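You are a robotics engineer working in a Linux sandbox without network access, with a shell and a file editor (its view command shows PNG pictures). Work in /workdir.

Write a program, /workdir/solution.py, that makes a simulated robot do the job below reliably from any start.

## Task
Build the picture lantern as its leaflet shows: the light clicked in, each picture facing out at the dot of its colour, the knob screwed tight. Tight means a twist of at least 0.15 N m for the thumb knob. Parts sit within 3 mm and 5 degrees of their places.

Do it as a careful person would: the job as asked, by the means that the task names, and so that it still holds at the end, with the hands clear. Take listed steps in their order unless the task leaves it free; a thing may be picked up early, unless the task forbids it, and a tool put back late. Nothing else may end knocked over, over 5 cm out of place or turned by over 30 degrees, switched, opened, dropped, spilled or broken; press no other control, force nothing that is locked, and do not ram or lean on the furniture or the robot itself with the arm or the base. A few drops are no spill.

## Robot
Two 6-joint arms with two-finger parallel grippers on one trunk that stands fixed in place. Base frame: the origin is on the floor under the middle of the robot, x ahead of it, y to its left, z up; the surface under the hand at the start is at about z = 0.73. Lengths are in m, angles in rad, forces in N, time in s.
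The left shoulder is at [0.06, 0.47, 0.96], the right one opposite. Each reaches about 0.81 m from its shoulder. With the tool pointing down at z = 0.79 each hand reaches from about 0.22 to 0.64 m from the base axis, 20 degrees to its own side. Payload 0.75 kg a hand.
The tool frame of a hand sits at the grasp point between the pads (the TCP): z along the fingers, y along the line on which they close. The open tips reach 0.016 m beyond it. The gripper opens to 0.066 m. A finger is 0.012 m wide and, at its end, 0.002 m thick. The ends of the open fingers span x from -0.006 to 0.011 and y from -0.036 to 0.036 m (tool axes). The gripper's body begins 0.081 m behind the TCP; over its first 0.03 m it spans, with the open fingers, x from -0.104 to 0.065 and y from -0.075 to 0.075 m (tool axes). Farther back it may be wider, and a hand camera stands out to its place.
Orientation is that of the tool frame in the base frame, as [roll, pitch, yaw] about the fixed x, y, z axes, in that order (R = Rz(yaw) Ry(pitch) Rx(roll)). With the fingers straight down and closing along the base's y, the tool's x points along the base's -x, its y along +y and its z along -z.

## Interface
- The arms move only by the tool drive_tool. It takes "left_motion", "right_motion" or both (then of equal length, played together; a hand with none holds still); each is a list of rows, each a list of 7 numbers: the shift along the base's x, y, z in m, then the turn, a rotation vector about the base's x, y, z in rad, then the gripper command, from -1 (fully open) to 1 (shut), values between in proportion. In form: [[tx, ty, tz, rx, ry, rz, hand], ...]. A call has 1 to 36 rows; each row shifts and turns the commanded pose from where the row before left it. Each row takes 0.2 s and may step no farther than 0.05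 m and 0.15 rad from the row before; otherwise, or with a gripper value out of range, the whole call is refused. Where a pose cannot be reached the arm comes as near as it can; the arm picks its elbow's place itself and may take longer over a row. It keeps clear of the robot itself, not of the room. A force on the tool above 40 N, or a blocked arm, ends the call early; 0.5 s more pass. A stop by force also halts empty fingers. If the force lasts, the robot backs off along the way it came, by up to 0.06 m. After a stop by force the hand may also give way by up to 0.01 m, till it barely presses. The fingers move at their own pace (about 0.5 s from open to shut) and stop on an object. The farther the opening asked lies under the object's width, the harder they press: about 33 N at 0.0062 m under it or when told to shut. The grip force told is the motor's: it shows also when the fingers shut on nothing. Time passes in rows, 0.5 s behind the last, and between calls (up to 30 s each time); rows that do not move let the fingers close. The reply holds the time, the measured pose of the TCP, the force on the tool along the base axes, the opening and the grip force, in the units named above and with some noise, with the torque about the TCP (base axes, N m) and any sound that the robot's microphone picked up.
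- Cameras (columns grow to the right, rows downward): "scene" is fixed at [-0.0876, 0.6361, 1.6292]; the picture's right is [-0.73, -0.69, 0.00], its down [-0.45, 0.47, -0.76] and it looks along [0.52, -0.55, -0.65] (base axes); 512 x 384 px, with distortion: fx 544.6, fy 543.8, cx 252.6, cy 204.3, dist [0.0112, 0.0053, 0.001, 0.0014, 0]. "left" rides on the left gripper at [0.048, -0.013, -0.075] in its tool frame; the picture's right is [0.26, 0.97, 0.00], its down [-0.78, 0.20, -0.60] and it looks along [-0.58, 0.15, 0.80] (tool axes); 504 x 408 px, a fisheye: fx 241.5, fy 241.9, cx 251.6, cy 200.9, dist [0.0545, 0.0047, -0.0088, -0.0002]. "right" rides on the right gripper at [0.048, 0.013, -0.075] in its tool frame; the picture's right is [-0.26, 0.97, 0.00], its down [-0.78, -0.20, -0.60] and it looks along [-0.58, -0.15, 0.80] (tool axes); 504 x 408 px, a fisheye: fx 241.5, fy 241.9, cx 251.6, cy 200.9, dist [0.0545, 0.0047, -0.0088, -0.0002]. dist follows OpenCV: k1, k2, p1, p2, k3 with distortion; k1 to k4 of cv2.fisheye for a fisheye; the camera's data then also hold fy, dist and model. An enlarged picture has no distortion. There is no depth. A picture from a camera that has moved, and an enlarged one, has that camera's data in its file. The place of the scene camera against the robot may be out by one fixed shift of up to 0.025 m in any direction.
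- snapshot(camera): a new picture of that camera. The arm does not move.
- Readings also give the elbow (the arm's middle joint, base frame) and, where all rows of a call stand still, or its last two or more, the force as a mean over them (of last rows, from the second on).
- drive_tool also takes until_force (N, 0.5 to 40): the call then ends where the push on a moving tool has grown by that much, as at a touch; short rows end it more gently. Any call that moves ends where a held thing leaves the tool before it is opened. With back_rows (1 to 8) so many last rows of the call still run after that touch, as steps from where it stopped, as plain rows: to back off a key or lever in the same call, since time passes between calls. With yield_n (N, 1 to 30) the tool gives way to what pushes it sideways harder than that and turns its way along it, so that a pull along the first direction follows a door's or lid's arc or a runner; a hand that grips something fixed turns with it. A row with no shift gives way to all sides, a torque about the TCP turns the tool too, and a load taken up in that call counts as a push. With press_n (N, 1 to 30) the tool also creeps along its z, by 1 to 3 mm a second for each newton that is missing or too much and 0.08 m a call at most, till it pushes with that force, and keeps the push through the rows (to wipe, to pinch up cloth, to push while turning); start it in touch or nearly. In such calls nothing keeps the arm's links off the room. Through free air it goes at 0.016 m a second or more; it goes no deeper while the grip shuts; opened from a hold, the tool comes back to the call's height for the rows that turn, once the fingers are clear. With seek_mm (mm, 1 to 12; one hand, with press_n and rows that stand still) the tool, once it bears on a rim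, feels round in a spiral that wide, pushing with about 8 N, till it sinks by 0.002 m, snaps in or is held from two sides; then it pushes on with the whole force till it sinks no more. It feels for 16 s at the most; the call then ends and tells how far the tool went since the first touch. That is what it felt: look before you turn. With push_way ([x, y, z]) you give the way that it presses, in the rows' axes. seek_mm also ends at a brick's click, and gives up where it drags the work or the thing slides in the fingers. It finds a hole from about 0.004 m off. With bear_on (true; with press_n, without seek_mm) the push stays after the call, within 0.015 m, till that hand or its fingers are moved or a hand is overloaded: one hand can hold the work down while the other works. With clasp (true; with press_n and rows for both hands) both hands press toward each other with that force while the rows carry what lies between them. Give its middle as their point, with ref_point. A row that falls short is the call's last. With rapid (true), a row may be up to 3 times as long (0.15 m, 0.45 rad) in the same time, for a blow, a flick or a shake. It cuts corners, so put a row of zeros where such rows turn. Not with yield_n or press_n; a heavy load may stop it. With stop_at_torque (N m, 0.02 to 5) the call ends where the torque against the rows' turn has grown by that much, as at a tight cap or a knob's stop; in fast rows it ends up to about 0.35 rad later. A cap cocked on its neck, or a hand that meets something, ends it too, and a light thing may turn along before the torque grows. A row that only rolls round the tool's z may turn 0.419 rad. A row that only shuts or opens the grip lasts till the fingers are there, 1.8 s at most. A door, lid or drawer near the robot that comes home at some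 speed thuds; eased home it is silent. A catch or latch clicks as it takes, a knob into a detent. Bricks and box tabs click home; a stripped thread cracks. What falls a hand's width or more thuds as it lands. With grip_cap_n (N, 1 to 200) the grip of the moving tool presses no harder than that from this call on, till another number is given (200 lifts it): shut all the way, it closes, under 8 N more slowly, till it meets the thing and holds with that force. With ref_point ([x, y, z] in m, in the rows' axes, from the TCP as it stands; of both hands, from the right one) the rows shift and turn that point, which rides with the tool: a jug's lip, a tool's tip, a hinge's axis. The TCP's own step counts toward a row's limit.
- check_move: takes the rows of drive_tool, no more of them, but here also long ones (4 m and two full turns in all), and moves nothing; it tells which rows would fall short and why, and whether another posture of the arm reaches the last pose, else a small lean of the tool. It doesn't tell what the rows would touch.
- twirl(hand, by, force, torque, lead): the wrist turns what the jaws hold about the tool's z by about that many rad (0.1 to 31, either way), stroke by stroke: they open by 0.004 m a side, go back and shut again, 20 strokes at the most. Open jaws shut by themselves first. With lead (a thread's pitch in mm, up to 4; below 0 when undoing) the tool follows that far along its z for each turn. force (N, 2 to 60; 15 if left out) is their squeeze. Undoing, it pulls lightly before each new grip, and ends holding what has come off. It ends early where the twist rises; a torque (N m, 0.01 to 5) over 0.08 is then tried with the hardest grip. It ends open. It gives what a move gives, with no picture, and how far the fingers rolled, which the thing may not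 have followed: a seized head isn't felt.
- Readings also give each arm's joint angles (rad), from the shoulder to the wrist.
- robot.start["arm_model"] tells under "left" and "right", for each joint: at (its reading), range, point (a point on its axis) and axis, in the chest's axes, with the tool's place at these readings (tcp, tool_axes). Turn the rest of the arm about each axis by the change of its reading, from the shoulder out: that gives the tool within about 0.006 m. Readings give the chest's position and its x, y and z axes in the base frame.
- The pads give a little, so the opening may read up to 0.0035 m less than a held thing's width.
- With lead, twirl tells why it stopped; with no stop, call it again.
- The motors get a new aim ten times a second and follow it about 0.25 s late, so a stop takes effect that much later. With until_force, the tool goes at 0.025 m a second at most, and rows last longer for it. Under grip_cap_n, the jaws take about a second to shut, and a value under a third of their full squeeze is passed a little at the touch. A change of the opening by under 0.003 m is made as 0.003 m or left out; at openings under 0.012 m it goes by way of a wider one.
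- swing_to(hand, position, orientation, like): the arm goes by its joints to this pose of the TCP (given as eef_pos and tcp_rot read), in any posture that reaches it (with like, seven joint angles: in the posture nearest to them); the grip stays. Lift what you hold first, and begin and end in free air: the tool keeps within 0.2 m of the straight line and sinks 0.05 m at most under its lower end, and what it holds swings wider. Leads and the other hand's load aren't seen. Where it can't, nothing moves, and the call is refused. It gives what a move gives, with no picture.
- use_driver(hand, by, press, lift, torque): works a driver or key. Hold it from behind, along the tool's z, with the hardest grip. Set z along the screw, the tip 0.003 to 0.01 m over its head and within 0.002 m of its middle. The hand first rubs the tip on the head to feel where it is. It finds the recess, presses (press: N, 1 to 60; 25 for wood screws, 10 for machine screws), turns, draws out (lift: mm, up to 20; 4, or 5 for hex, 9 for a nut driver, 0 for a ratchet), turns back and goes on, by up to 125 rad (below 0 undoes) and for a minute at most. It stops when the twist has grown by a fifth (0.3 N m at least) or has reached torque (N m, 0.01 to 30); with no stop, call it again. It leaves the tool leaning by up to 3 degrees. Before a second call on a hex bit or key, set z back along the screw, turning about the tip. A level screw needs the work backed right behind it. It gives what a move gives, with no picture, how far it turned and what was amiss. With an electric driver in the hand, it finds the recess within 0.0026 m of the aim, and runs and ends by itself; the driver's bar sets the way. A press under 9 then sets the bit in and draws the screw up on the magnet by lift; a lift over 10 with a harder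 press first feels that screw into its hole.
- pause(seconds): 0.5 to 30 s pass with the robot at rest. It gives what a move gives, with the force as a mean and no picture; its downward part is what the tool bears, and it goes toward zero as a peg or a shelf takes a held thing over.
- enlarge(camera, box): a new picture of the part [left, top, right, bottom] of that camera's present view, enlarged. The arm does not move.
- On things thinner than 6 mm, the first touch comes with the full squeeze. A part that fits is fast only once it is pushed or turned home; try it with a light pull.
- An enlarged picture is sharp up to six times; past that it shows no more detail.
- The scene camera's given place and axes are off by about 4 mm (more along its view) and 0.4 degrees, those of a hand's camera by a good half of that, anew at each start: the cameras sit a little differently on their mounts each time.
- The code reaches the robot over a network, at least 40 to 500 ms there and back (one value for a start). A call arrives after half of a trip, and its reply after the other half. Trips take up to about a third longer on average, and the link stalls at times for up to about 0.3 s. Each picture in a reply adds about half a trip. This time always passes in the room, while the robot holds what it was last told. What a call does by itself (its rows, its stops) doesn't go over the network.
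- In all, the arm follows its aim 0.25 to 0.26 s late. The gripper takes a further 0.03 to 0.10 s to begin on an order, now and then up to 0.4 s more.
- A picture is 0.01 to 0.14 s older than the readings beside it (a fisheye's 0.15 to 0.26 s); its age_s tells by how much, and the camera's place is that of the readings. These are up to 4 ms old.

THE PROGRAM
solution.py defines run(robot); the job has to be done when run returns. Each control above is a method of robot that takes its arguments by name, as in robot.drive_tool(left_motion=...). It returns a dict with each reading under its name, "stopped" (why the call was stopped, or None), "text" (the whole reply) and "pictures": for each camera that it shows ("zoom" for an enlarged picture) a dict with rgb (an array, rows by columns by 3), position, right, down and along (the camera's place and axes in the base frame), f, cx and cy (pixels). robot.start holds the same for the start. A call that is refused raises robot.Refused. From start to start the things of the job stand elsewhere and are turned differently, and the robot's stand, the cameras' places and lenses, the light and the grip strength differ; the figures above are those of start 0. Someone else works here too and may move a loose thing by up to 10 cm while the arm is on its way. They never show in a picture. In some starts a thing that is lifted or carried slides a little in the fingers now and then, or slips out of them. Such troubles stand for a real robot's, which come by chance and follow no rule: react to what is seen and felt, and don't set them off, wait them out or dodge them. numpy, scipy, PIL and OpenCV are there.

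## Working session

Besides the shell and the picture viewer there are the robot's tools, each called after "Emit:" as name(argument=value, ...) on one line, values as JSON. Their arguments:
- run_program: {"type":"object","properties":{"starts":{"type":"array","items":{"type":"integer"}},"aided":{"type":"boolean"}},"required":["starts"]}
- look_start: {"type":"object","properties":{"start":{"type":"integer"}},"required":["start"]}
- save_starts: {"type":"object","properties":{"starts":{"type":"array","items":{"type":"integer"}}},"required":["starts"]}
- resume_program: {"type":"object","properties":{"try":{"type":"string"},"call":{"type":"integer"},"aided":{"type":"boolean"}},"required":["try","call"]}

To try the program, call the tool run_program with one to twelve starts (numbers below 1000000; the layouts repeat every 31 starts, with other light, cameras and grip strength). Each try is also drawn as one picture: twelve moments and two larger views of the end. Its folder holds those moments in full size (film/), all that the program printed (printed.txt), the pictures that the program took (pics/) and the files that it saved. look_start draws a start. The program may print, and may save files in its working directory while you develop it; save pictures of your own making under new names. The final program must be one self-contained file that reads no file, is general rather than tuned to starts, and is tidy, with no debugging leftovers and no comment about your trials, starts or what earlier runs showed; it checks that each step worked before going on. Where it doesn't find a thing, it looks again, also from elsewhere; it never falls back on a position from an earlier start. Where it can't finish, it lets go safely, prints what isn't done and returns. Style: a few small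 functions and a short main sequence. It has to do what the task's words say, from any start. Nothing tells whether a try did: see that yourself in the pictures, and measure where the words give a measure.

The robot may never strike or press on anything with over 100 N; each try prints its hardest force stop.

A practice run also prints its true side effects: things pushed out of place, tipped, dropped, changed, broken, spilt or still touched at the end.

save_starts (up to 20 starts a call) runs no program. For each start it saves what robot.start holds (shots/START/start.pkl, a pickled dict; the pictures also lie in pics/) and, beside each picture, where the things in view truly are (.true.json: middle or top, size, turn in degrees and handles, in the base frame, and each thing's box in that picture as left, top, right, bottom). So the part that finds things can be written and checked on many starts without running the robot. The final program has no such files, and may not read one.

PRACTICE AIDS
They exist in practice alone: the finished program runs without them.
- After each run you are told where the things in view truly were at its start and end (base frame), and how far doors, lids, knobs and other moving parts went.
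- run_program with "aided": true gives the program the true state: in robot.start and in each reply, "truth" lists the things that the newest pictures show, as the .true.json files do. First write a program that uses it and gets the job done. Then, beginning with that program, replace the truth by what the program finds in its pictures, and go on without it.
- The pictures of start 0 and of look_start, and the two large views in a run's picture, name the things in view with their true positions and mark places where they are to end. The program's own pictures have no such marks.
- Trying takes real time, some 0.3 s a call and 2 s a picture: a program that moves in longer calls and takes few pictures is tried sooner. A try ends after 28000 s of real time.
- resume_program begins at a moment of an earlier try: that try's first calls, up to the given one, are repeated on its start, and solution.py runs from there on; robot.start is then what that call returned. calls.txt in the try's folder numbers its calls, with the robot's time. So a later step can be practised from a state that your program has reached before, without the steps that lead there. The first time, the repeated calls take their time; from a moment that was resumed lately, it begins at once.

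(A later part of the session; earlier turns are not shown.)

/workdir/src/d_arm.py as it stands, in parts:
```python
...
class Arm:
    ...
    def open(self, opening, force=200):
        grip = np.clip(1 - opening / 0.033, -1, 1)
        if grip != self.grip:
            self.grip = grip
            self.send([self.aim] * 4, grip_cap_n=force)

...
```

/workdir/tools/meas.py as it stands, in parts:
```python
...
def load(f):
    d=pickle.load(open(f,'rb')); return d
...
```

```bash
cd /workdir && cat src/g_skills.py src/h_seat.py dev/t3.py
```

```text
# ---------------------------------------------------------------- taking and placing

CONTACT = np.array([1.5, 0, 11]) * MM


def jaw_opening(kind):
    return min(KINDS[kind].width + 24, 66)


def grips(kind, most_lean):
    """Tool poses in a thing's frame; the fingers close along its x or an axis that looks alike."""
    leans = np.radians([lean for lean in range(-170, 181, 10) if abs(lean) <= min(most_lean, KINDS[kind].lean)])
    contact = CONTACT * [most_lean > 0, 1, 1]
    poses = [pose(np.array(KINDS[kind].point) * MM, pointing(side * np.pi / 2, lean)) @ pose(-contact)
             for side in ((1,) if KINDS[kind].turns > 4 else (1, -1)) for lean in leans]
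    return np.concatenate([alike(kind, np.eye(4), 24) @ grip for grip in poses])


def strain(arm, T, height):
    """How awkward these tool poses are, with the ways up and back from them; endless where out of reach."""
    ease = np.min([arm.ease(near) for near in (T, raised(T, height), backed(T, 0.06))], 0)
    lean = np.pi - tilt(T)
    cost = lean ** 2 + 0.5 * lean + 4 * (0.3 - ease).clip(0) + 0.06 * np.abs(arm.inverse(T)[..., 5])
    return np.where((ease > 0.03) & (lean < 62 * DEG), cost, np.inf)


def plan(bench, thing, goals, height=0.05, most_lean=180, via=()):
    """The easiest arm, grip and goal with which the thing can be taken and brought there, if there is any."""
    if KINDS[thing.kind].turns > 4:
        thing.pose = min(alike(thing.kind, thing.pose), key=lambda T: abs(T[2, 0]))
    options, goals, others = grips(thing.kind, most_lean), np.array(goals), bench.obstacles(thing)
    stations = [*goals, *via, thing.pose]
    costs = np.array([strain(arm, thing.pose @ options, 0.04) + strain(arm, goals[:, None] @ options, height) for arm in bench.arms])
    hand = hand_shape(round(jaw_opening(thing.kind)))

    @functools.cache
    def free(station, grip):
        T = raised(stations[station] @ options[grip], 0.006)
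        return all(other.gap(hand, near) > 0.004 for near in (T, backed(T, 0.04)) for other in others)

    for index in np.argsort(costs, axis=None)[:np.isfinite(costs).sum()]:
        arm, goal, grip = np.unravel_index(index, costs.shape)
        if all(free(station, grip) for station in (*range(len(goals), len(stations)), goal)):
            log("plan", thing.kind, bench.arms[arm].name, costs[arm, goal, grip], 180 - tilt(thing.pose @ options[grip]) / DEG, 180 - tilt(goals[goal] @ options[grip]) / DEG)  # DEV
            return bench.arms[arm], options[grip], goals[goal]


def refit(bench, arm, thing, span=0.012, doubt=(0.004, 0.04)):
    """Correct the thing's pose from one close look."""
    view = arm.picture(np.concatenate([thing.corners + span * way for way in (X, -X, Y, -Y)]))
    for best in locate([view], thing, [thing.pose], span, doubt, bench.things, 2)[:1]:
        note_fit("refit", [view], [best], [t for t in bench.things if t is not thing], between(thing.pose, best.pose) * 1e3)  # DEV
        if best.quality > 0.55:
            thing.pose = likest(thing.kind, best.pose, thing.pose)
            return
    raise Failure("the " + thing.kind + " isn't where it was")


def grasp(bench, arm, thing, grip):
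    arm.open(jaw_opening(thing.kind) * MM)
    bench.travel(arm, backed(thing.pose @ grip, 0.06))
    for back in (0.06, 0.025):
        arm.settle(backed(thing.pose @ grip, back), 0.003)
        refit(bench, arm, thing)
    arm.settle(backed(thing.pose @ grip, 0.008), 0.002)
    arm.settle(thing.pose @ grip, 0.0015)
    log("at grip", between(thing.pose @ grip, arm.pose) * 1e3)  # DEV
    arm.open(0)
    log("shut", arm.width * 1e3, arm.reply[arm.name + "_finger_force"], between(thing.pose @ grip, arm.pose) * 1e3)  # DEV
    if abs(arm.width / MM - KINDS[thing.kind].width + 1.5) > 4:
        raise Failure("the fingers missed the " + thing.kind)


def pick(bench, arm, thing, grip):
    grasp(bench, arm, thing, grip)
    thing.attach(arm)
    thing.local, arm.held, start = pose(-carry(thing.local @ grip, CONTACT)[1] * Y) @ thing.local, thing, arm.pose
    arm.slide(raised(start, 0.02), 0.005)
    arm.settle(raised(start, 0.04), 0.005)
    refit(bench, arm, thing, 0.006, (0.002, 0.04))


def let_go(arm, kind):
    if arm.held:
        arm.held.attach(None)
    arm.held = None
    arm.open(min(KINDS[kind].width + 12, 66) * MM)
    arm.slide(backed(arm.pose, 0.012), 0.006)
    arm.slide(backed(arm.pose, 0.04))


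def put(bench, arm, goal):
    """Set the held thing down on the table."""
    thing = arm.held
    bench.travel(arm, raised(goal, 0.035) @ inv(thing.local))
    refit(bench, arm, thing, 0.008, (0.002, 0.05))
    arm.settle(raised(goal, 0.01) @ inv(thing.local), 0.002)
    arm.slide(raised(goal, -0.003) @ inv(thing.local), 0.004, learn=False)
    arm.press(thing.middle, 2)
    log("put", between(goal, thing.pose) * 1e3)  # DEV
    let_go(arm, thing.kind)


def free_spots(bench, thing):
    """Places on the table, away from the workplace, with the most room round them."""
    places = [np.array([x, y, TABLE + 0.02]) for x in np.arange(0.27, 0.46, 0.03) for y in np.arange(-0.42, 0.45, 0.04) if y < 0 or x < 0.32]
    others = [other for other in bench.things if other is not thing]

    def merit(place):
        room = min(other.shape.distance(carry(inv(other.pose), [place])) for other in others)
        return min(room, norm((place - bench.reserved)[:, :2], axis=1).min() - 0.12, 0.08) - 0.03 * norm(place - thing.middle)

    return sorted(places, key=merit, reverse=True)[:2]


def set_aside(bench, thing):
    """Move a thing to a free spot: upright if it can be, else lying with its top toward the arm."""
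    places = free_spots(bench, thing)
    upright = [T for place in places for T in alike(thing.kind, resting(thing.kind, place, 0, 0), 12)]
    lying = [T for place in places for turn in (0, 0.5, -0.5)
             for T in alike(thing.kind, resting(thing.kind, place, np.pi / 2, bearing(bench.nearer(place)[0].shoulder - place) + turn), 4)]
    choice = (thing.kind != "post" and plan(bench, thing, upright)) or plan(bench, thing, lying)
    if not choice:
        raise Failure("can't reach the " + thing.kind)
    arm, grip, goal = choice
    pick(bench, arm, thing, grip)
    put(bench, arm, goal)
    bench.inspect(thing)


def haul(bench, body, part, stops):
    """Slide a body over the table through these poses, gripping a part of it."""
    local = inv(body.pose) @ part.pose
    choice = plan(bench, part, [stops[-1] @ local], 0, via=[T @ local for T in stops[:-1]])
    if not choice:
        raise Failure("can't get hold of the " + body.kind)
    arm, grip, _ = choice
    grasp(bench, arm, part, grip)
    body.attach(arm)
    try:
        for T in stops:
            arm.slide(T @ inv(body.local), 0.008, learn=False)
        log("hauled", between(T, body.pose) * 1e3)  # DEV
    finally:
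        body.attach(None)
        let_go(arm, part.kind)


def fetch_base(bench):
    """Slide the base to where both arms reach it from above, clearing the way first."""
    base = bench.base
    start = base.pose[:3, 3]
    corner, end = np.array([min(start[0], 0.38), *start[1:]]), np.array([*WORKPLACE[:2], start[2]])
    bench.reserved = np.r_[np.linspace(start, corner, 4), [end]]
    for thing in [thing for thing in bench.things if thing.kind in ("globe", "knob", "light")]:
        distances = norm((thing.middle - bench.reserved)[:, :2], axis=1)
        if distances.min() < 0.14 or distances[-1] < 0.17:
            bench.inspect(thing)
            set_aside(bench, thing)
    haul(bench, base, base, [pose(point, base.pose[:3, :3]) for point in bench.reserved[1:]])
    bench.reserved = [WORKPLACE]
    bench.inspect(base)


def survey_rack(bench, rack):
    """Find the rack's pose anew, with what still stands in it. Returns the pictures."""
    parts = [thing for thing in bench.things if thing.carrier is rack]
    kit = Thing("kit", rack.pose, shape=functools.reduce(lambda shape, part: shape.add(part.shape, part.local), parts, Shape().add(rack.shape)))
    bench.things = [thing for thing in bench.things if thing not in (rack, *parts)] + [kit]
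    try:
        return bench.inspect(kit)
    finally:
        rack.pose, bench.things = kit.pose, [thing for thing in bench.things if thing is not kit] + [rack] + parts


# ---------------------------------------------------------------- seating parts on the base

# height of a seated part's foot over the base's underside, and how far it slides home (mm)
SEATS = {"light": (14, 12), "globe": (38, 9), "post": (14, 12), "panel": (26, 89), "plate": (115, 8), "roof": (122, 43), "knob": (156, 9)}


def seat_pose(kind, side=0):
    at = {"post": (46, 46), "panel": (46, 0)}.get(kind, (0, 0))
    return turned(side * np.pi / 2 * Z) @ pose(np.array([*at, SEATS[kind][0]]) * MM)


def lantern(bench):
    return [bench.base] + [thing for thing in bench.things if thing.carrier is bench.base]


def post_watcher(bench, watcher, mouth, tools):
    """Bring a hand to where it sees the mouth of a seat, clear of the other hand at these poses."""
    hands = [Thing("hand", T, shape=hand_shape(40)) for T in tools]
    points = mouth + circle(8, 4, sides=6) * MM
    target = (mouth + bench.base.middle) / 2

    def blocked(T):
        eye = (T @ watcher.mount)[:3, 3]
        return np.any([other.hides(eye, points) for other in lantern(bench) + hands], 0).mean()

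    poses = bench.viewpoints(watcher, target, (0.28, 0.33), (0, 0.35, -0.35, 0.7, -0.7), (0.75, 0.55))
    poses = [T for T in poses if bench.gaps(watcher, T, hands).min() > 0.04]
    if not poses:
        raise Failure("can't watch the seat")
    watcher.open(0.066)
    bench.travel(watcher, min(poses, key=blocked))
    refit(bench, watcher, bench.base, 0.02, (0.01, 0.05))


def observe(bench, arm, thing, mouth):
    """Fit the part and the lantern in the pictures of both hands."""
    base, watcher = bench.base, bench.partner(arm)
    near = arm.picture(np.r_[thing.corners, mouth + circle(50, 0) * MM])
    far = watcher.picture(np.r_[thing.corners, base.corners])
    far.blockers.append(arm.hand)
    far.pose = bench.mismatch @ far.pose
    before, things = far.pose, [thing] + [part for part in lantern(bench) if part is not thing]
    fit([near, far], things, {thing: (0.002, 0.03), base: (0.003, 0.02), far: (0.003, 0.01)}, (12, 6, 3, 2), bench.things)
    bench.mismatch = far.pose @ inv(before) @ bench.mismatch
    note_fit("observe", [near, far], things, bench.things, "mis", (carry(bench.mismatch, mouth) - mouth) * 1e3)  # DEV
    if thing.quality < 0.45 or base.quality < 0.5:
        raise Failure("lost sight of the " + thing.kind)


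def offset(bench, thing, place):
    """Shift and turn from the seat to the part, in the seat's axes."""
    T = inv(bench.base.pose @ place) @ thing.pose
    return between(np.eye(4), likest(thing.kind, T, np.eye(4)))


def tool_over(bench, thing, place, height):
    """The tool pose that holds the part this high over its seat."""
    return likest(thing.kind, bench.base.pose @ place @ pose(height * Z), thing.pose) @ inv(thing.local)


def align(bench, arm, place, height, mouth):
    thing = arm.held
    for _ in range(3):
        arm.settle(tool_over(bench, thing, place, height), 0.001, thing.pose[:3, 3])
        before = offset(bench, thing, place)
        observe(bench, arm, thing, mouth)
        log("align", offset(bench, thing, place) * 1e3)  # DEV
        if norm((offset(bench, thing, place) - before) * [1, 1, 0.5, 0.02, 0.02, 0.03]) < 0.001:
            return


def sink(bench, arm, place, slack):
    """Lower the part into its seat, rubbing it about where it catches."""
    thing, stalls = arm.held, 0
    while (height := offset(bench, thing, place)[2]) > slack and stalls < 3:
        aim = max(-0.003, height - (0.008 if height > (SEATS[thing.kind][1] - 3) * MM else 0.025))
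        arm.slide(tool_over(bench, thing, place, aim), 0.003, False, thing.pose[:3, 3])
        log("sink", offset(bench, thing, place) * 1e3)  # DEV
        if offset(bench, thing, place)[2] > max(aim + 0.003, slack):
            stalls += 1
            arm.rub(thing.pose[:3, 3], (bench.base.pose @ place)[:3, 3], (1 + 1.5 * stalls) * MM)
            log("rubbed", offset(bench, thing, place) * 1e3)  # DEV


def bring(bench, arm, place):
    """Carry the held part over its seat and line it up; returns the seat's mouth."""
    thing, depth = arm.held, SEATS[arm.held.kind][1] * MM
    mouth = carry(bench.base.pose @ place, depth * Z)
    hover = depth + 0.025
    tools = [bench.base.pose @ place @ pose(height * Z) @ inv(thing.local) for height in (0, hover)]
    post_watcher(bench, bench.partner(arm), mouth, tools)
    bench.travel(arm, bench.base.pose @ place @ pose(hover * Z) @ inv(thing.local))
    refit(bench, arm, thing, 0.006, (0.002, 0.05))
    bench.mismatch = np.eye(4)
    observe(bench, arm, thing, mouth)
    align(bench, arm, place, depth + 0.004, mouth)
    return mouth


def seat(bench, arm, place, slack):
    thing = arm.held
    mouth = bring(bench, arm, place)
    for _ in range(4):
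        sink(bench, arm, place, slack - 0.001)
        observe(bench, arm, thing, mouth)
        log("seated?", offset(bench, thing, place) * 1e3)  # DEV
        if offset(bench, thing, place)[2] < slack:
            break
        arm.slide(tool_over(bench, thing, place, SEATS[thing.kind][1] * MM + 0.006), 0.004)
        align(bench, arm, place, SEATS[thing.kind][1] * MM + 0.003, mouth)
    else:
        raise Failure("the " + thing.kind + " doesn't go in")
    let_go(arm, thing.kind)
    observe(bench, arm, thing, mouth)
    log("released", offset(bench, thing, place) * 1e3)  # DEV
    thing.carrier, thing.local = bench.base, place


def fetch(bench, thing, place, most_lean=180):
    """Take the part in a grip that suits its seat; returns the arm and the seat as turned for that grip."""
    for _ in range(4):
        if thing.carrier is None:
            bench.inspect(thing)
        seats = place[None] if thing.kind == "panel" else alike(thing.kind, place, 24)
        choice = plan(bench, thing, bench.base.pose @ seats, SEATS[thing.kind][1] * MM + 0.025, most_lean)
        if choice:
            pick(bench, choice[0], thing, choice[1])
            return choice[0], inv(bench.base.pose) @ choice[2]
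        set_aside(bench, thing)
    raise Failure("can't get a good grip on the " + thing.kind)


def poke(bench, arm, point):
    """Set the shut fingertips on a point from above."""
    others = bench.obstacles()
    poses = [pose(point + 0.016 * Z, pointing(bearing(point - arm.shoulder) + turn, lean) @ rot(roll * Z))
             for lean in (0, 0.3, 0.6) for turn in (0, 0.6, -0.6) for roll in (0, 0.8, -0.8, 1.6, -1.6)]
    poses = [raised(T, -0.016) @ pose(-np.array([0.002, 0, 0.016])) for T in poses]
    arm.open(0)
    T = next(T for T in poses if arm.ease(T) > 0.05 and bench.gaps(arm, raised(T, 0.008), others).min() > 0.006)
    bench.travel(arm, raised(T, 0.03))
    arm.settle(raised(T, 0.008), 0.002)
    arm.slide(raised(T, -0.002), 0.003, learn=False)


def click_in(bench, arm, light):
    top = carry(light.pose, 0.033 * Z)
    poke(bench, arm, top)
    for force in (4, 10, 16, 22, 28, 33):
        arm.press(top, force)
        log("press", force, (carry(arm.pose, [0.002, 0, 0.016]) - top) * 1e3, arm.reply["text"].replace("\n", " ")[-150:], arm.reply[arm.name + "_ft_force"])  # DEV
        if "click" in arm.reply["text"]:
            break
    arm.slide(raised(arm.pose, 0.04), learn=False)
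def s_cal(bench):
    for arm in bench.arms:
        bench.travel(arm,pose([0.34,0.5*arm.shoulder[1],0.95],pointing(0,-0.1)))
        fit_mount(arm)
    kit,bench.base=bench.find(['kit','base'])
    log(calibrate(bench,bench.base))
def s_find(bench):
    kit,=named(bench,'kit'); bench.inspect(kit)
    bench.things.remove(kit); rack=Thing('rack',kit.pose); bench.things.append(rack)
    bench.things+=[Thing(k,T,rack) for k,T in IN_RACK]
    bench.find(['roof','plate','light','globe','knob','tray'],[(0.57,-0.33,0.75),(0.38,-0.14,0.75)])
def s_part(kind,i=0,side=0,slack=0.002):
    def f(bench):
        t=named(bench,kind)[i]; arm,place=fetch(bench,t,seat_pose(kind,side)); seat(bench,arm,place,slack); bench.last=arm
    return f
def s_click(bench):
    t,=named(bench,'light'); click_in(bench,bench.last,t); observe(bench,bench.last,t,t.middle); log(offset(bench,t,seat_pose('light'))*1e3)
def s_drag(bench):
    rack,=named(bench,'rack'); bench.rack_home=rack.pose
    haul(bench,rack,named(bench,'post')[2],[pose([0.51,0.34,rack.pose[2,3]],rack.pose[:3,:3])]); survey_rack(bench,rack)
TODO=[('cal',s_cal),('find',s_find),('base',fetch_base),('light',s_part('light',slack=0.008)),('click',s_click),('globe',s_part('globe')),('drag',s_drag)]+[('post%d'%i,s_part('post',i,(3,2,0,1)[i])) for i in range(4)]
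def run(robot): steps(robot,TODO)
```

```bash
cd /workdir && cat src/b_shape.py src/b_shape2.py src/c_view.py
```

```text
# ---------------------------------------------------------------- shapes (given in mm)

def square(half, z, at=(0, 0)):
    a, b = np.broadcast_to(half, 2)
    return np.array([[at[0] + i * a, at[1] + j * b, z] for i, j in ((1, 1), (-1, 1), (-1, -1), (1, -1))])


def circle(radius, z, at=(0, 0), sides=24):
    a = np.arange(sides) * 2 * np.pi / sides
    return np.c_[at[0] + radius * np.cos(a), at[1] + radius * np.sin(a), np.full(sides, z)]


class Shape:
    """Convex solids that hide things, and points along edges with the two faces that meet there."""

    def __init__(self, spacing=3.0, margin=-0.15):
        self.spacing, self.margin = spacing * MM, margin * MM
        self.solids, self.corners, self.edges = [], np.zeros((0, 3)), np.zeros((0, 13))

    def line(self, a, b, face1, face2, sharp=True):
        count = max(1, round(norm(b - a) / self.spacing))
        points = a + np.outer((np.arange(count) + 0.5) / count, b - a)
        rest = np.tile(np.r_[unit(b - a), face1, face2, sharp], (count, 1))
        self.edges = np.r_[self.edges, np.c_[points, rest]]

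    def mark(self, ring, face=Z):
        """An outline drawn on a face, or the rim of a hole."""
        for a, b in zip(ring * MM, np.roll(ring, -1, 0) * MM):
            self.line(a, b, face, face)
        return self

    def solid(self, *rings, crease=25 * DEG):
        corners = np.concatenate(rings) * MM
        hull = ConvexHull(corners)
        self.solids.append(np.unique(hull.equations.round(6), axis=0))
        self.corners = np.r_[self.corners, corners]
        for i, j in zip(*np.nonzero(hull.neighbors > np.arange(len(hull.neighbors))[:, None])):
            face1, face2 = hull.equations[[i, hull.neighbors[i, j]], :3]
            if face1 @ face2 < 0.99999:
                self.line(*corners[np.delete(hull.simplices[i], j)], face1, face2, face1 @ face2 < np.cos(crease))
        return self

    def add(self, other, T=np.eye(4)):
        directions = (other.edges[:, 3:12].reshape(-1, 3) @ T[:3, :3].T).reshape(-1, 9)
        self.edges = np.r_[self.edges, np.c_[carry(T, other.edges[:, :3]), directions, other.edges[:, 12]]]
        self.solids += [planes @ inv(T) for planes in other.solids]
        self.corners = np.r_[self.corners, carry(T, other.corners)]
        return self

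    def points(self):
        return np.r_[self.corners, self.edges[::len(self.edges) // 250 + 1, :3]]

    def middle(self):
        return (self.corners.min(0) + self.corners.max(0)) / 2

    def radius(self):
        return norm(self.corners - self.middle, axis=1).max()

    def distance(self, points):
        return min((points @ planes[:, :3].T + planes[:, 3]).max(1).min() for planes in self.solids)

    def hides(self, eye, points):
        """Which points lie behind or inside a solid, seen from the eye."""
        hidden = np.zeros(len(points), bool)
        for planes in self.solids:
            start = points @ planes[:, :3].T + planes[:, 3] - self.margin
            slope = (eye - points) @ planes[:, :3].T + 1e-12
            cut = -start / slope
            hidden |= np.where(slope < 0, cut, 0).max(1).clip(0) < np.where(slope > 0, cut, 1).min(1).clip(None, 1)
        return hidden

    def seen(self, eye):
        """Points and directions of the edges that show from the eye."""
        sight = unit(eye - self.edges[:, :3])
        a, b = (sight * self.edges[:, 6:9]).sum(1), (sight * self.edges[:, 9:12]).sum(1)
        edges = self.edges[np.where(self.edges[:, 12] > 0, np.maximum(a, b) > 0.03, a * b < 0)]
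        edges = edges[~self.hides(eye, edges[:, :3])]
        return edges[:, :3], edges[:, 3:6]


def lathe(*profile, crease=25 * DEG, spacing=1.5):
    """A convex turned solid from (radius, height) pairs."""
    return Shape(spacing).solid(*(circle(*ring) for ring in profile), crease=crease)


def base_shape():
    shape = Shape().solid(square(75, 0), square(75, 26)).mark(circle(22.4, 26))
    for socket, dot in zip(square(46, 0), circle(63, 0, sides=4)):
        shape.mark(square(6.3, 26, socket)).mark(circle(8.5, 26, dot, 12))
    return shape


def post_shape():
    shape = Shape().solid(square(6, 0), square(6, 12)).solid(square(5, 12), square(5, 101))
    for corner in square(5.45, 0):
        shape.solid(square(3.55, 12, corner), square(3.55, 96, corner), square(2.05, 101, corner), crease=8 * DEG)
    return shape.solid(*(circle(r, z, sides=12) for r, z in ((3, 101), (3, 105), (1.6, 108.7))), crease=35 * DEG)


def plate_shape():
    shape = Shape().solid(square(57, 0), square(57, 7)).solid(square(12, 7), square(12, 19), square(10, 22))
    for hole in square(46, 0):
        shape.mark(circle(3.7, 7, hole, 12))
    return shape.add(lathe((3.9, 22), (3.9, 48.8), (3, 50)))


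def roof_shape():
    shape = Shape().solid(square(60, 0), square(60, 3), square(16, 22), crease=8 * DEG)
    return shape.solid(square(16, 22), square(16, 34)).mark(circle(4.7, 34, sides=12))


def pad_shape(opening):
    """The outlines of the two finger pads, in the tool frame."""
    shape = Shape(1.0)
    corners = np.array([(9.85, -0.1, 16), (-0.3, -0.1, 15.1), (18.7, 2.9, -12.3), (-11, 2.9, -14.9),
                        (3.5, 1.7, -2.2), (6.6, 3.4, -18.2), (-2.5, 3.4, -18.9)]) * MM + opening / 2 * Y
    shape.corners = np.r_[corners, corners * [1, -1, 1]]
    for side, (a, b) in itertools.product((1, -1), ((0, 1), (0, 2), (1, 3), (4, 5), (4, 6))):
        shape.line(corners[a] * [1, side, 1], corners[b] * [1, side, 1], -side * Y, -side * Y)
    return shape


@functools.cache
def hand_shape(opening_mm, fingers_only=False):
    """Fingers, rail, wrist and cameras, in the tool frame."""
    shape = Shape(7, margin=1.0)
    for side in (1, -1):
        shape.solid(*(square((wide, thick / 2), z, (at, side * (opening_mm + thick) / 2))
                      for z, at, wide, thick in ((16, 3.5, 6.5, 2.5), (-42, 6, 22, 21), (-81, 6, 22, 21))))
    if not fingers_only:
        shape.solid(square((25, 75), -81), square((25, 75), -115)).solid(square((32, 36), -115), square((32, 36), -230))
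        shape.solid(square((17, 24), -68, (48, 0)), square((17, 24), -108, (48, 0)))
        shape.solid(square((15, 30), -108, (-92, 0)), square((45, 30), -162, (-75, 0)))
    return shape


def box(low, high):
    low, high = np.array(low), np.array(high)
    return Shape(10).solid(*(square((high - low)[:2] / 2, z, (high + low)[:2] / 2) for z in (low[2], high[2])))


SHAPES = {
    "base": base_shape(), "post": post_shape(), "plate": plate_shape(), "roof": roof_shape(),
    "light": lathe((22, 0), (22, 24)).add(lathe((16, 24), (16, 31), (14.5, 33), crease=60 * DEG)),
    "globe": lathe((19.5, 0), (19.5, 32.5), (16, 40), (7, 43), crease=60 * DEG).mark(circle(16.6, 0), -Z),
    "knob": lathe((13.8, 0), (13.8, 13), (10.6, 17), (5.5, 19), crease=60 * DEG).mark(circle(4, 0, sides=12), -Z),
    "panel": Shape().solid(square((1.5, 40.5), 0), square((1.5, 40.5), 88)),
    "rack": Shape(5).solid(square((110, 125), 0), square((110, 125), 17)),
    "tray": Shape(5).solid(square((110, 145), 0), square((110, 145), 17)),
}


class Thing:
    """A shape with a pose, either in the room or on whatever carries it."""

    def __init__(self, kind, T=np.eye(4), carrier=None, shape=None):
        self.kind, self.shape, self.local, self.carrier = kind, shape or SHAPES[kind], T, carrier

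    @property
    def pose(self):
        return self.local if self.carrier is None else self.carrier.pose @ self.local

    @pose.setter
    def pose(self, T):
        self.local = T if self.carrier is None else inv(self.carrier.pose) @ T

    @property
    def middle(self):
        return carry(self.pose, self.shape.middle)

    @property
    def corners(self):
        return carry(self.pose, self.shape.corners)

    def attach(self, carrier):
        T, self.carrier = self.pose, carrier
        self.pose = T

    def hides(self, eye, points):
        back = inv(self.pose)
        return self.shape.hides(carry(back, eye), carry(back, points))

    def gap(self, shape, T):
        """About how far another shape at pose T stays from this thing."""
        M = inv(self.pose) @ T
        rough = self.shape.distance(carry(M, [shape.middle])) - shape.radius
        if rough > 0.03:
            return rough
        return min(self.shape.distance(carry(M, shape.points)), shape.distance(carry(inv(M), self.shape.points)))

# ---------------------------------------------------------------- pictures and shape fitting

class View:
    """A picture with its camera's pose and lens."""

    def __init__(self, picture):
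        self.rgb = np.asarray(picture["rgb"], np.float32)
        axes = np.c_[picture["right"], picture["down"], picture["along"]]
        self.pose = pose(picture["position"], Rotation.from_matrix(axes).as_matrix())
        self.focal = np.array([picture["f"], picture.get("fy", picture["f"])])
        self.centre = np.array([picture["cx"], picture["cy"]])
        self.dist = np.array(picture.get("dist", np.zeros(4)))
        self.fisheye = picture.get("model") == "fisheye"
        self.size = np.array(self.rgb.shape[1::-1])
        self.smooth, self.blockers, self.fields = cv2.GaussianBlur(self.rgb, (0, 0), 0.7), [], {}

    def project(self, points):
        local = (points - self.pose[:3, 3]) @ self.pose[:3, :3]
        flat, k = local[..., :2], self.dist
        if self.fisheye:
            radius = norm(flat, axis=-1, keepdims=True) + 1e-12
            angle = np.arctan2(radius, local[..., 2:]).clip(0, 1.5)
            flat = flat / radius * angle * np.polyval([*k[::-1], 1], angle ** 2)
        else:
            flat = flat / np.maximum(local[..., 2:], 1e-3)
            flat = flat * np.polyval([k[1], k[0], 1], (flat ** 2).sum(-1, keepdims=True).clip(0, 2))
        return flat * self.focal + self.centre

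    def scale(self, point):
        """Pixels per metre at this point."""
        return norm(self.project(point + 1e-4 * np.eye(3)) - self.project(point)) / 1e-4 / np.sqrt(2)

    def shows(self, points, others=()):
        """Which points are in the picture and not hidden by the fingers or other things."""
        eye, shown = self.pose[:3, 3], self.inside(self.project(points))
        sight = unit(points - eye)
        for other in (*self.blockers, *others):
            near = shown & (norm(np.cross(sight, other.middle - eye), axis=1) < other.shape.radius)
            if near.any():
                shown[near] = ~other.hides(eye, points[near])
        return shown

    def inside(self, pixels, border=3):
        return ((pixels > border) & (pixels < self.size - 1 - border)).all(-1)

    def sample(self, pixels, image=None):
        image = self.smooth if image is None else image
        return cv2.remap(image, pixels.astype(np.float32), None, cv2.INTER_LINEAR, borderMode=cv2.BORDER_REPLICATE)

    def agreement(self, points, directions, shrink, shifts=0):
        """How clearly the shrunk picture has edges of these directions at these points."""
        if shrink not in self.fields:
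            image = np.sqrt(cv2.GaussianBlur(self.rgb, (0, 0), 0.5 / shrink) + 8)
            image = cv2.warpAffine(image, np.eye(2, 3) * shrink, tuple((self.size * shrink).astype(int).tolist()))
            gx, gy = cv2.Sobel(image, -1, 1, 0) / 8, cv2.Sobel(image, -1, 0, 1) / 8
            xx, yy, xy = (gx * gx).sum(2), (gy * gy).sum(2), (gx * gy).sum(2)
            self.fields[shrink] = cv2.GaussianBlur(np.dstack([xx - yy, 2 * xy]) / (xx + yy + 0.06)[..., None], (0, 0), 0.8)
        pixels = self.project(points)
        a, b = unit(self.project(points + 1e-4 * directions) - pixels).T
        field = cv2.remap(self.fields[shrink], ((pixels[None] + shifts) * shrink).astype(np.float32), None, cv2.INTER_LINEAR)
        return (field * np.c_[b * b - a * a, -2 * a * b]).sum(2)


def find_edges(view, points, directions, reach):
    """Across each model edge: its normal and the places and strengths of the three clearest steps."""
    pixels = view.project(points)
    along = unit(view.project(points + 0.2 * MM * directions) - pixels)
    across = along[:, ::-1] * [1, -1]
    steps = np.arange(-reach - 1.5, reach + 2, 0.5)
    line = pixels[:, None] + steps[None, :, None] * across[:, None]
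    profile = np.sqrt(sum(view.sample(line + k * along[:, None]) for k in (-2, -1, 0, 1, 2)) / 5 + 8)
    slope = norm(profile[:, 2:] - profile[:, :-2], axis=2)
    left, middle, right = slope[:, :-2], slope[:, 1:-1], slope[:, 2:]
    peaks = np.where((middle > left) & (middle >= right), middle, 0)
    places = steps[2:-2] + 0.25 * (right - left) / np.maximum(2 * middle - left - right, 1e-6)
    best = np.argsort(-peaks, axis=1)[:, :3]
    places = np.take_along_axis(places, best, 1) + (pixels * across).sum(1, keepdims=True)
    return across, places, np.take_along_axis(peaks, best, 1)


def outline(view, thing, others):
    """The thing's edge points that show in the view, with their directions, in its own frame."""
    points, directions = thing.shape.seen(carry(inv(thing.pose), view.pose[:3, 3]))
    shown = view.shows(carry(thing.pose, points), [other for other in others if other is not thing])
    return points[shown], directions[shown]


def edge_terms(view, world, edges, scale):
    """Per model point: the pixels to its edge, their change per metre and a weight."""
    across, places, strengths = edges
    pixels = view.project(world)
    gaps = places - (pixels * across).sum(1, keepdims=True)
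    weights = strengths / (strengths + 0.3) / (1 + (gaps / scale) ** 2)
    pick = np.arange(len(gaps)), weights.argmax(1)
    slopes = ((view.project(world + 1e-5 * np.eye(3)[:, None]) - pixels) * across).sum(2).T / 1e-5
    return gaps[pick], slopes, weights[pick] / max(scale, 1.0) / 2


def quality(views, thing, others=(), fineness=1800, enough=0.3):
    """The share of the thing's edges that the pictures bear out."""
    hits = [0.0] * 5
    for view in views:
        points, directions = outline(view, thing, others)
        if len(points):
            shrink = round(np.clip(fineness / view.scale(thing.middle), 0.2, 1), 1)
            hits += view.agreement(carry(thing.pose, points), directions @ thing.pose[:3, :3].T, shrink)[0].tolist()
    return np.clip(np.array(hits) / enough, -1, 1).mean()


def exposure(view, thing, others=()):
    """The share of the thing's outline that isn't hidden or out of the picture."""
    return len(outline(view, thing, others)[0]) / (1 + len(thing.shape.seen(carry(inv(thing.pose), view.pose[:3, 3]))[0]))


def fit(views, things, doubts, reaches=(12, 6, 3, 2), others=()):
    """Move the bodies named in doubts (things or cameras) till the things' edges lie on those in the pictures."""
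    bodies, spreads = list(doubts), np.concatenate([np.repeat(d, 6 // len(d)) for d in doubts.values()])
    moved = np.zeros((len(bodies), 6))
    for reach in reaches:
        found = []
        for view, thing in itertools.product(views, things):
            points, directions = outline(view, thing, others)
            if len(points) > 5:
                edges = find_edges(view, carry(thing.pose, points), directions @ thing.pose[:3, :3].T, reach)
                found.append((view, thing, points, edges))
        for scale in reach * np.array([1, 0.7, 0.5, 0.4]):
            A, b = [np.diag(1 / spreads)], [-moved.ravel() / spreads]
            for view, thing, points, edges in found:
                world = carry(thing.pose, points)
                gaps, slopes, weights = edge_terms(view, world, edges, scale)
                signs = [(body is thing or body is thing.carrier) - (body is view) for body in bodies]
                rows = [sign * np.c_[slopes, np.cross(world - body.pose[:3, 3], slopes)] for sign, body in zip(signs, bodies)]
                A.append(np.hstack(rows) * weights[:, None])
                b.append(gaps * weights)
            A, b = np.concatenate(A), np.concatenate(b)
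            steps = np.linalg.solve(A.T @ A, A.T @ b).reshape(-1, 6)
            moved += steps
            for body, step in zip(bodies, steps):
                body.pose = nudged(body.pose, step)
    for thing in things:
        thing.quality = quality(views, thing, others)


def search(view, shape, guesses, span, keep, others=()):
    """The best places for the shape, shifting each guess across the line of sight."""
    eye, middle, found = view.pose[:3, 3], carry(guesses[0], shape.middle), []
    axes = np.linalg.svd([middle - eye])[2][1:]
    step = max(min(span / 12, shape.radius / 12), 1.5 / view.scale(middle))
    shrink = 1.5 / (step * view.scale(middle))
    grid = np.array(list(itertools.product(np.arange(-span, span + step / 2, step), repeat=2)))
    for T in guesses:
        points, directions = outline(view, Thing("guess", T, shape=shape), others)
        if len(points) < 10:
            continue
        stride = len(points) // 200 + 1
        points, directions = carry(T, points[::stride]), directions[::stride] @ T[:3, :3].T
        slopes = (view.project(points + 1e-4 * axes[:, None]) - view.project(points)) / 1e-4
        scores = view.agreement(points, directions, shrink, np.tensordot(grid, slopes, 1)).mean(1)
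        for _ in range(2):
            best = scores.argmax()
            found.append((scores[best], pose(grid[best] @ axes) @ T))
            scores[norm(grid - grid[best], axis=1) < 3 * step] = -1
    return [T for _, T in sorted(found, key=lambda f: -f[0])[:keep]], 1 / shrink


def locate(views, thing, guesses, span, doubt=(0.02, 0.1), others=(), keep=4):
    """Trial copies of the thing, fitted from the most promising places near the guesses."""
    others = [other for other in others if other is not thing]
    places, coarse = search(views[0], thing.shape, guesses, span, keep, others)
    trials = [Thing(thing.kind, T, shape=thing.shape) for T in places]
    for trial in trials:
        fit(views, [trial], {trial: doubt}, (int(2 * coarse) + 5, 6, 3, 2), others)
    return sorted(trials, key=lambda trial: -trial.quality - quality(views, trial, others, 4000, 0.7))
```

```bash
cd /workdir && cat dev/util.py tools/mock.py tools/lg.sh tools/build.py tools/mont.py
```

```text
import pickle,time,os
np.set_printoptions(precision=2,suppress=True,linewidth=200)
_L=[]; _N=[0,0.0]
def log(*a):
    if not _L: _L.append(open('log.txt','w'))
    print('%d %.0fs'%tuple(_N),*[round(float(x),3) if isinstance(x,(float,np.floating)) else x for x in a],file=_L[0],flush=True)
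class Spy:
    def __init__(s,r): s.r=r; s.start=r.start; s.truth={}
    def __getattr__(s,n):
        if n.startswith('__') or n=='r': raise AttributeError(n)
        f=getattr(s.r,n)
        if n=='Refused': return f
        def g(**k):
            _N[0]+=1; out=f(**k); _N[1]=out.get('t',_N[1])
            if 'truth' in out and 'pictures' in out and out['pictures']: s.truth=out['truth']
            if out.get('stopped'): log('STOPPED',out['stopped'])
            return out
        return g
    def __getstate__(s): return {'start':None,'truth':{}}
    def __setstate__(s,d): s.__dict__.update(d)
def note_picture(arm,v):
    v.n=_N[0]; os.makedirs('v',exist_ok=True)
    d={k:x for k,x in v.__dict__.items() if k not in('smooth','blockers','rgb','arm','fields')}
    d.update(png=cv2.imencode('.png',v.rgb[...,::-1].astype(np.uint8))[1],tool=v.blockers[0].pose,armname=arm.name,grey=arm.grey,lag=between(arm.read,v.read))
    pickle.dump(d,open('v/%04d.pkl'%v.n,'wb'))
_F=[0]
def note_fit(tag,views,things,others,*more):
    if more and more[-1] is False: return
    os.makedirs('o',exist_ok=True); ims=[]; _F[0]+=1
    for v in views:
        im=np.zeros((504,504,3),np.uint8); im[:v.rgb.shape[0]]=v.rgb[...,::-1]
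        for t in things:
            for u in v.project(carry(t.pose,outline(v,t,others)[0])): cv2.circle(im,tuple(np.round(u).astype(int).tolist()),0,(0,0,255),-1)
        ims.append(im)
    name='o/%04d_%s_%s_%d'%(views[-1].n,tag,things[0].kind,_F[0])
    cv2.imwrite(name+'.png',np.hstack(ims))
    pickle.dump(dict(views=[(v.n,v.pose) for v in views],things=[(t.kind,t.pose) for t in things],others=[(t.kind,t.pose) for t in others if t not in things]),open(name+'.pkl','wb'))
    log(tag,[v.n for v in views],*['%s q%.2f at %s tilt %.1f yaw %.1f;'%(t.kind,getattr(t,'quality',0),(t.pose[:3,3]*1e3).round(1),tilt(t.pose)/DEG,bearing(t.pose[:3,0])/DEG) for t in things],*more)
def note_travel(arm,goal):
    with open('droop.txt','a') as f: print(arm.name,_N[0],*arm.q.round(4),*arm.droop.round(4),*(between(goal,arm.pose)*1e3).round(1),file=f)
def note_move(arm):
    r=arm.reply; n=arm.name
    with open('moves.txt','a') as f: print(n,_N[0],*arm.inverse(arm.aim).round(5),*arm.inverse(arm.read).round(5),*r[n+'_ft_force'],*r[n+'_moment'],arm.width,r[n+'_finger_force'],file=f)
    for k in r:
        if 'sound' in k or 'hear' in k: log('SOUND',r[k])
class _P(pickle.Pickler):
    def persistent_id(s,o):
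        if isinstance(o,type) and o.__name__ in('Arm','Thing','Shape','View','Bench','Lantern') : return 'c'+o.__name__
        if isinstance(o,Spy): return 'r'
        if isinstance(o,Shape):
            for k,v in SHAPES.items():
                if v is o: return 's'+k
class _U(pickle.Unpickler):
    def persistent_load(s,k): return s.robot if k=='r' else globals()[k[1:]] if k[0]=='c' else SHAPES[k[1:]]
def save(name,bench):
    for t in bench.things: t.__dict__.pop('views',None)
    for a in bench.arms: a.reply={k:v for k,v in a.reply.items() if k!='pictures'}; a.lens.fields={}
    _P(open('ck_%s.pkl'%name,'wb')).dump((_N[0],bench)); log('CHECKPOINT',name,_N[0])
    with open('ck.txt','a') as f: print(name,_N[0],_N[1],file=f)
def restore(robot,f):
    u=_U(open(f,'rb')); u.robot=robot; _N[0],bench=u.load(); return bench
def steps(robot,todo,resume=None):
    """todo: list of (name, function(bench)); resume: (run dir, name of the last step done)"""
    import traceback
    robot=Spy(robot)
    if resume:
        bench=restore(robot,'/workdir/runs/%s/ck_%s.pkl'%resume); todo=todo[[n for n,_ in todo].index(resume[1])+1:]
    else: bench=Bench(robot)
    for name,f in todo:
        try: f(bench)
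        except Exception as e:
            log(traceback.format_exc()); print('FAILED in',name,repr(e)); return
        save(name,bench)
    print('done')
def named(bench,kind): return [t for t in bench.things if t.kind==kind]
"""mock.py start... : runs solution.py on a kinematic stand-in (no physics, no vision) to catch errors and unreachable plans"""
import sys,pickle,json,glob,os,time,numpy as np
NAMES={'lantern base':'base','light globe':'globe','ceiling plate':'plate','lantern roof':'roof','light module':'light','thumb knob':'knob'}
def go(start):
    S={'__name__':'sol'}; exec(compile(open('/workdir/solution.py').read(),'solution.py','exec'),S); globals().update({k:v for k,v in S.items() if not k.startswith('__')})
    os.makedirs(f'/workdir/tmp/mock{start}',exist_ok=True); os.chdir(f'/workdir/tmp/mock{start}')
    st=pickle.load(open(f'/workdir/shots/{start}/start.pkl','rb')); tr={}
    for f in glob.glob(f'/workdir/shots/{start}/pics/*.true.json'):
        for t in json.load(open(f))['things']: tr[t['name']]=t
    truth={}
    for n,k in NAMES.items():
        t=tr[n]; a=t['tilt']*DEG; T=resting(k,np.array(t['centre']),a,start*1.3,(t['yaw']*DEG if a<1 else 0),t['foot_top_z'][0]); truth[k]=T
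    c=np.array(tr['orange picture panel']['centre']); y=(tr['orange picture panel']['yaw']+90)*DEG
    truth['kit']=pose([c[0]+0.06*np.sin(y),c[1]-0.06*np.cos(y),TABLE],rot(y*Z)); truth['rack']=truth['kit']; truth['tray']=pose([0.56,truth['kit'][1,3]-0.53,TABLE])
    class R:
        Refused=ValueError; start=st; calls=0; pics=0; t=0
        def __init__(s): s.a={n:Arm(s,n) for n in('left','right')}; s.T={n:a.read for n,a in s.a.items()}; s.w={n:.066 for n in s.a}; s.expect=0
        def reply(s):
            d={'stopped':None,'text':'','t':s.t}; s.calls+=1
            for n,a in s.a.items():
                q=a.inverse(s.T[n]); assert a.ease(s.T[n])>-0.12,('limit',n,q)
                d.update({n+'_eef_pos':s.T[n][:3,3],n+'_tcp_rot':Rotation.from_matrix(s.T[n][:3,:3]).as_euler('xyz'),n+'_width':s.w[n],n+'_finger_force':30,n+'_ft_force':[0]*3,n+'_moment':[0]*3,
                  n+'_joint angles':np.insert(q*([-1,1,1,-1,1,-1] if n=='left' else 1),2,0)})
            return d
        def drive_tool(s,**k):
            for n in s.a:
                for r in k.get(n+'_motion',[]):
                    assert np.isfinite(r).all(); s.T[n]=nudged(s.T[n],np.array(r[:6])); s.w[n]=0.033*(1-r[6]) if r[6]<1 else s.expect; s.t+=.2
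            s.t+=.7; return s.reply()
        def twirl(s,**k): d=s.reply(); d['text']='tight'; return d
        def pause(s,**k): return s.reply()
        def snapshot(s,camera,**k):
            s.pics+=1; p=dict(st['pictures'][camera]); C=s.T[camera]@s.a[camera].mount; p.update(position=C[:3,3],right=C[:3,0],down=C[:3,1],along=C[:3,2]); return {'pictures':{camera:p,'zoom':p}}
        enlarge=snapshot
    rb=R()
    def fit_(views,things,*a,**k):
        for t in things: t.quality=1
    def locate_(views,thing,guesses,*a,**k):
        t=Thing(thing.kind,guesses[0],shape=thing.shape); t.quality=1; return [t]
    def spot_(self,arm,view,kind):
        t=Thing(kind,truth[kind]); t.quality=1; return t if view.shows(t.corners).mean()>.6 and norm(t.middle-view.pose[:3,3])<.5 else None
    jo=S['jaw_opening']
    def jo_(kind): rb.expect=KINDS[kind].width*MM; return jo(kind)
    S.update(fit=fit_,locate=locate_,quality=lambda *a,**k:1,exposure=lambda *a:1,jaw_opening=jo_,DEAD_BAND=0*DEAD_BAND,STIFFNESS=STIFFNESS*30,calibrate=lambda *a:True,note_picture=lambda arm,v:setattr(v,'n',0),note_fit=lambda *a:None,save=lambda *a:None,MOCK=True)
    S['Bench'].spot=spot_
    t0=time.time(); print('start',start,end=': '); S['run'](rb); print('   calls',rb.calls,'pics',rb.pics,'t',round(rb.t),'cpu',round(time.time()-t0))
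for a in sys.argv[1:]: go(int(a))
#!/bin/bash
# lg.sh run_dir from_checkpoint [lines]: compact log
awk -v p="CHECKPOINT $2" 'f{print} index($0,p){f=1}' /workdir/runs/$1/log.txt | grep -v "^ \|spot.* q0.[0-6]" | sed -E 's/ +/ /g; s/\[ /\[/g; s/ \]/\]/g; s/; [a-z]+ (q[-0-9.]+) at [^;]*/ \1/2g' | cut -c1-190 | head -${3:-60}
"""build.py [dev files...] : concatenates src/*.py (+ dev/util.py + dev files) into solution.py; without dev files the '# DEV' lines are stripped"""
import sys,glob
s=''.join(open(f).read() for f in sorted(glob.glob('/workdir/src/*.py')))
if sys.argv[1:]:
    for f in ['/workdir/dev/util.py']+sys.argv[1:]: s+='\n\n'+open(f).read()
else: s=''.join(l for l in s.splitlines(True) if not l.rstrip().endswith('# DEV'))
open('/workdir/solution.py','w').write(s.rstrip('\n')+'\n')
compile(s,'solution.py','exec')
import sys
from PIL import Image, ImageDraw
out=sys.argv[1]; cols=int(sys.argv[2]); sc=float(sys.argv[3]); fs=sys.argv[4:]
ims=[Image.open(f).convert('RGB') for f in fs]
ims=[i.resize((int(i.width*sc),int(i.height*sc)),Image.LANCZOS) for i in ims]
w=max(i.width for i in ims); h=max(i.height for i in ims)
M=Image.new('RGB',(w*cols,h*((len(ims)+cols-1)//cols)))
for k,i in enumerate(ims):
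    ImageDraw.Draw(i).text((2,2),'/'.join(fs[k].split('/')[-3:]).replace('/pics',''),fill=(255,255,0))
    M.paste(i,(w*(k%cols),h*(k//cols)))
M.save(out)
```

View /workdir/start0/pics/000_scene.png

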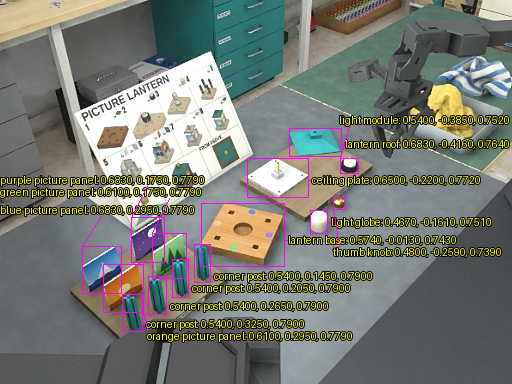

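```bash
cd /workdir && python3 tools/build.py dev/t3.py && for s in 13 15 17; do python3 tools/mock.py $s & done; wait; for s in 13 15 17; do echo == $s; grep -v "^ " tmp/mock$s/log.txt | grep "plan\|CHECK\|NO ROUTE" | tail -12; done; python3 - <<'E'
import json,glob
for s in (13,15,17):
    tr={}
    for f in glob.glob(f'/workdir/shots/{s}/pics/*.true.json'):
        for t in json.load(open(f))['things']: tr[t['name']]=t
    print(s,[(n[-7:],t['centre'],t.get('yaw'),t.get('tilt')) for n,t in tr.items() if n in('lantern base','light globe','thumb knob','orange picture panel','light module')])
E
```

```text
start 17: FAILED in base Failure("can't get hold of the base")
   calls 30 pics 17 t 67 cpu 1
start 15: FAILED in base Failure("can't get hold of the base")
   calls 44 pics 19 t 92 cpu 1
start 13: FAILED in globe Failure("can't get a good grip on the globe")
   calls 192 pics 71 t 408 cpu 3
== 13
32 46s plan knob right 0.421 10.0 10.0
59 89s plan base left 2.096 30.0 30.0
86 140s plan light right 0.037 0.0 1.13
137 206s plan globe right 0.022 0.0 0.0
170 261s plan globe right 0.001 0.109 0.0
203 315s plan globe right 0.001 0.121 0.0
236 369s plan globe right 0.001 0.107 0.0
== 15
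36 53s plan globe right 0.412 10.0 10.0
== 17
13 [('rn base', [0.59, 0.046, 0.743], 92.0, 0), ('e panel', [0.56, 0.345, 0.779], -90.0, 0), ('t globe', [0.292, -0.222, 0.749], 85.0, 90), (' module', [0.484, -0.342, 0.752], -179.0, 0), ('mb knob', [0.433, -0.056, 0.739], 135.0, 0)]
15 [('rn base', [0.59, 0.029, 0.743], -82.0, 0), ('e panel', [0.569, 0.336, 0.779], -95.0, 0), ('t globe', [0.423, -0.035, 0.751], 161.0, 0), (' module', [0.49, -0.335, 0.752], 180.0, 0), ('mb knob', [0.422, -0.235, 0.739], 12.0, 0)]
17 [('rn base', [0.607, 0.08, 0.743], 18.0, 0), ('e panel', [0.61, 0.395, 0.779], -90.0, 0), ('t globe', [0.518, -0.136, 0.768], 176.0, 0), (' module', [0.496, -0.361, 0.747], 75.0, 0), ('mb knob', [0.484, -0.076, 0.746], 17.0, 47)]
```

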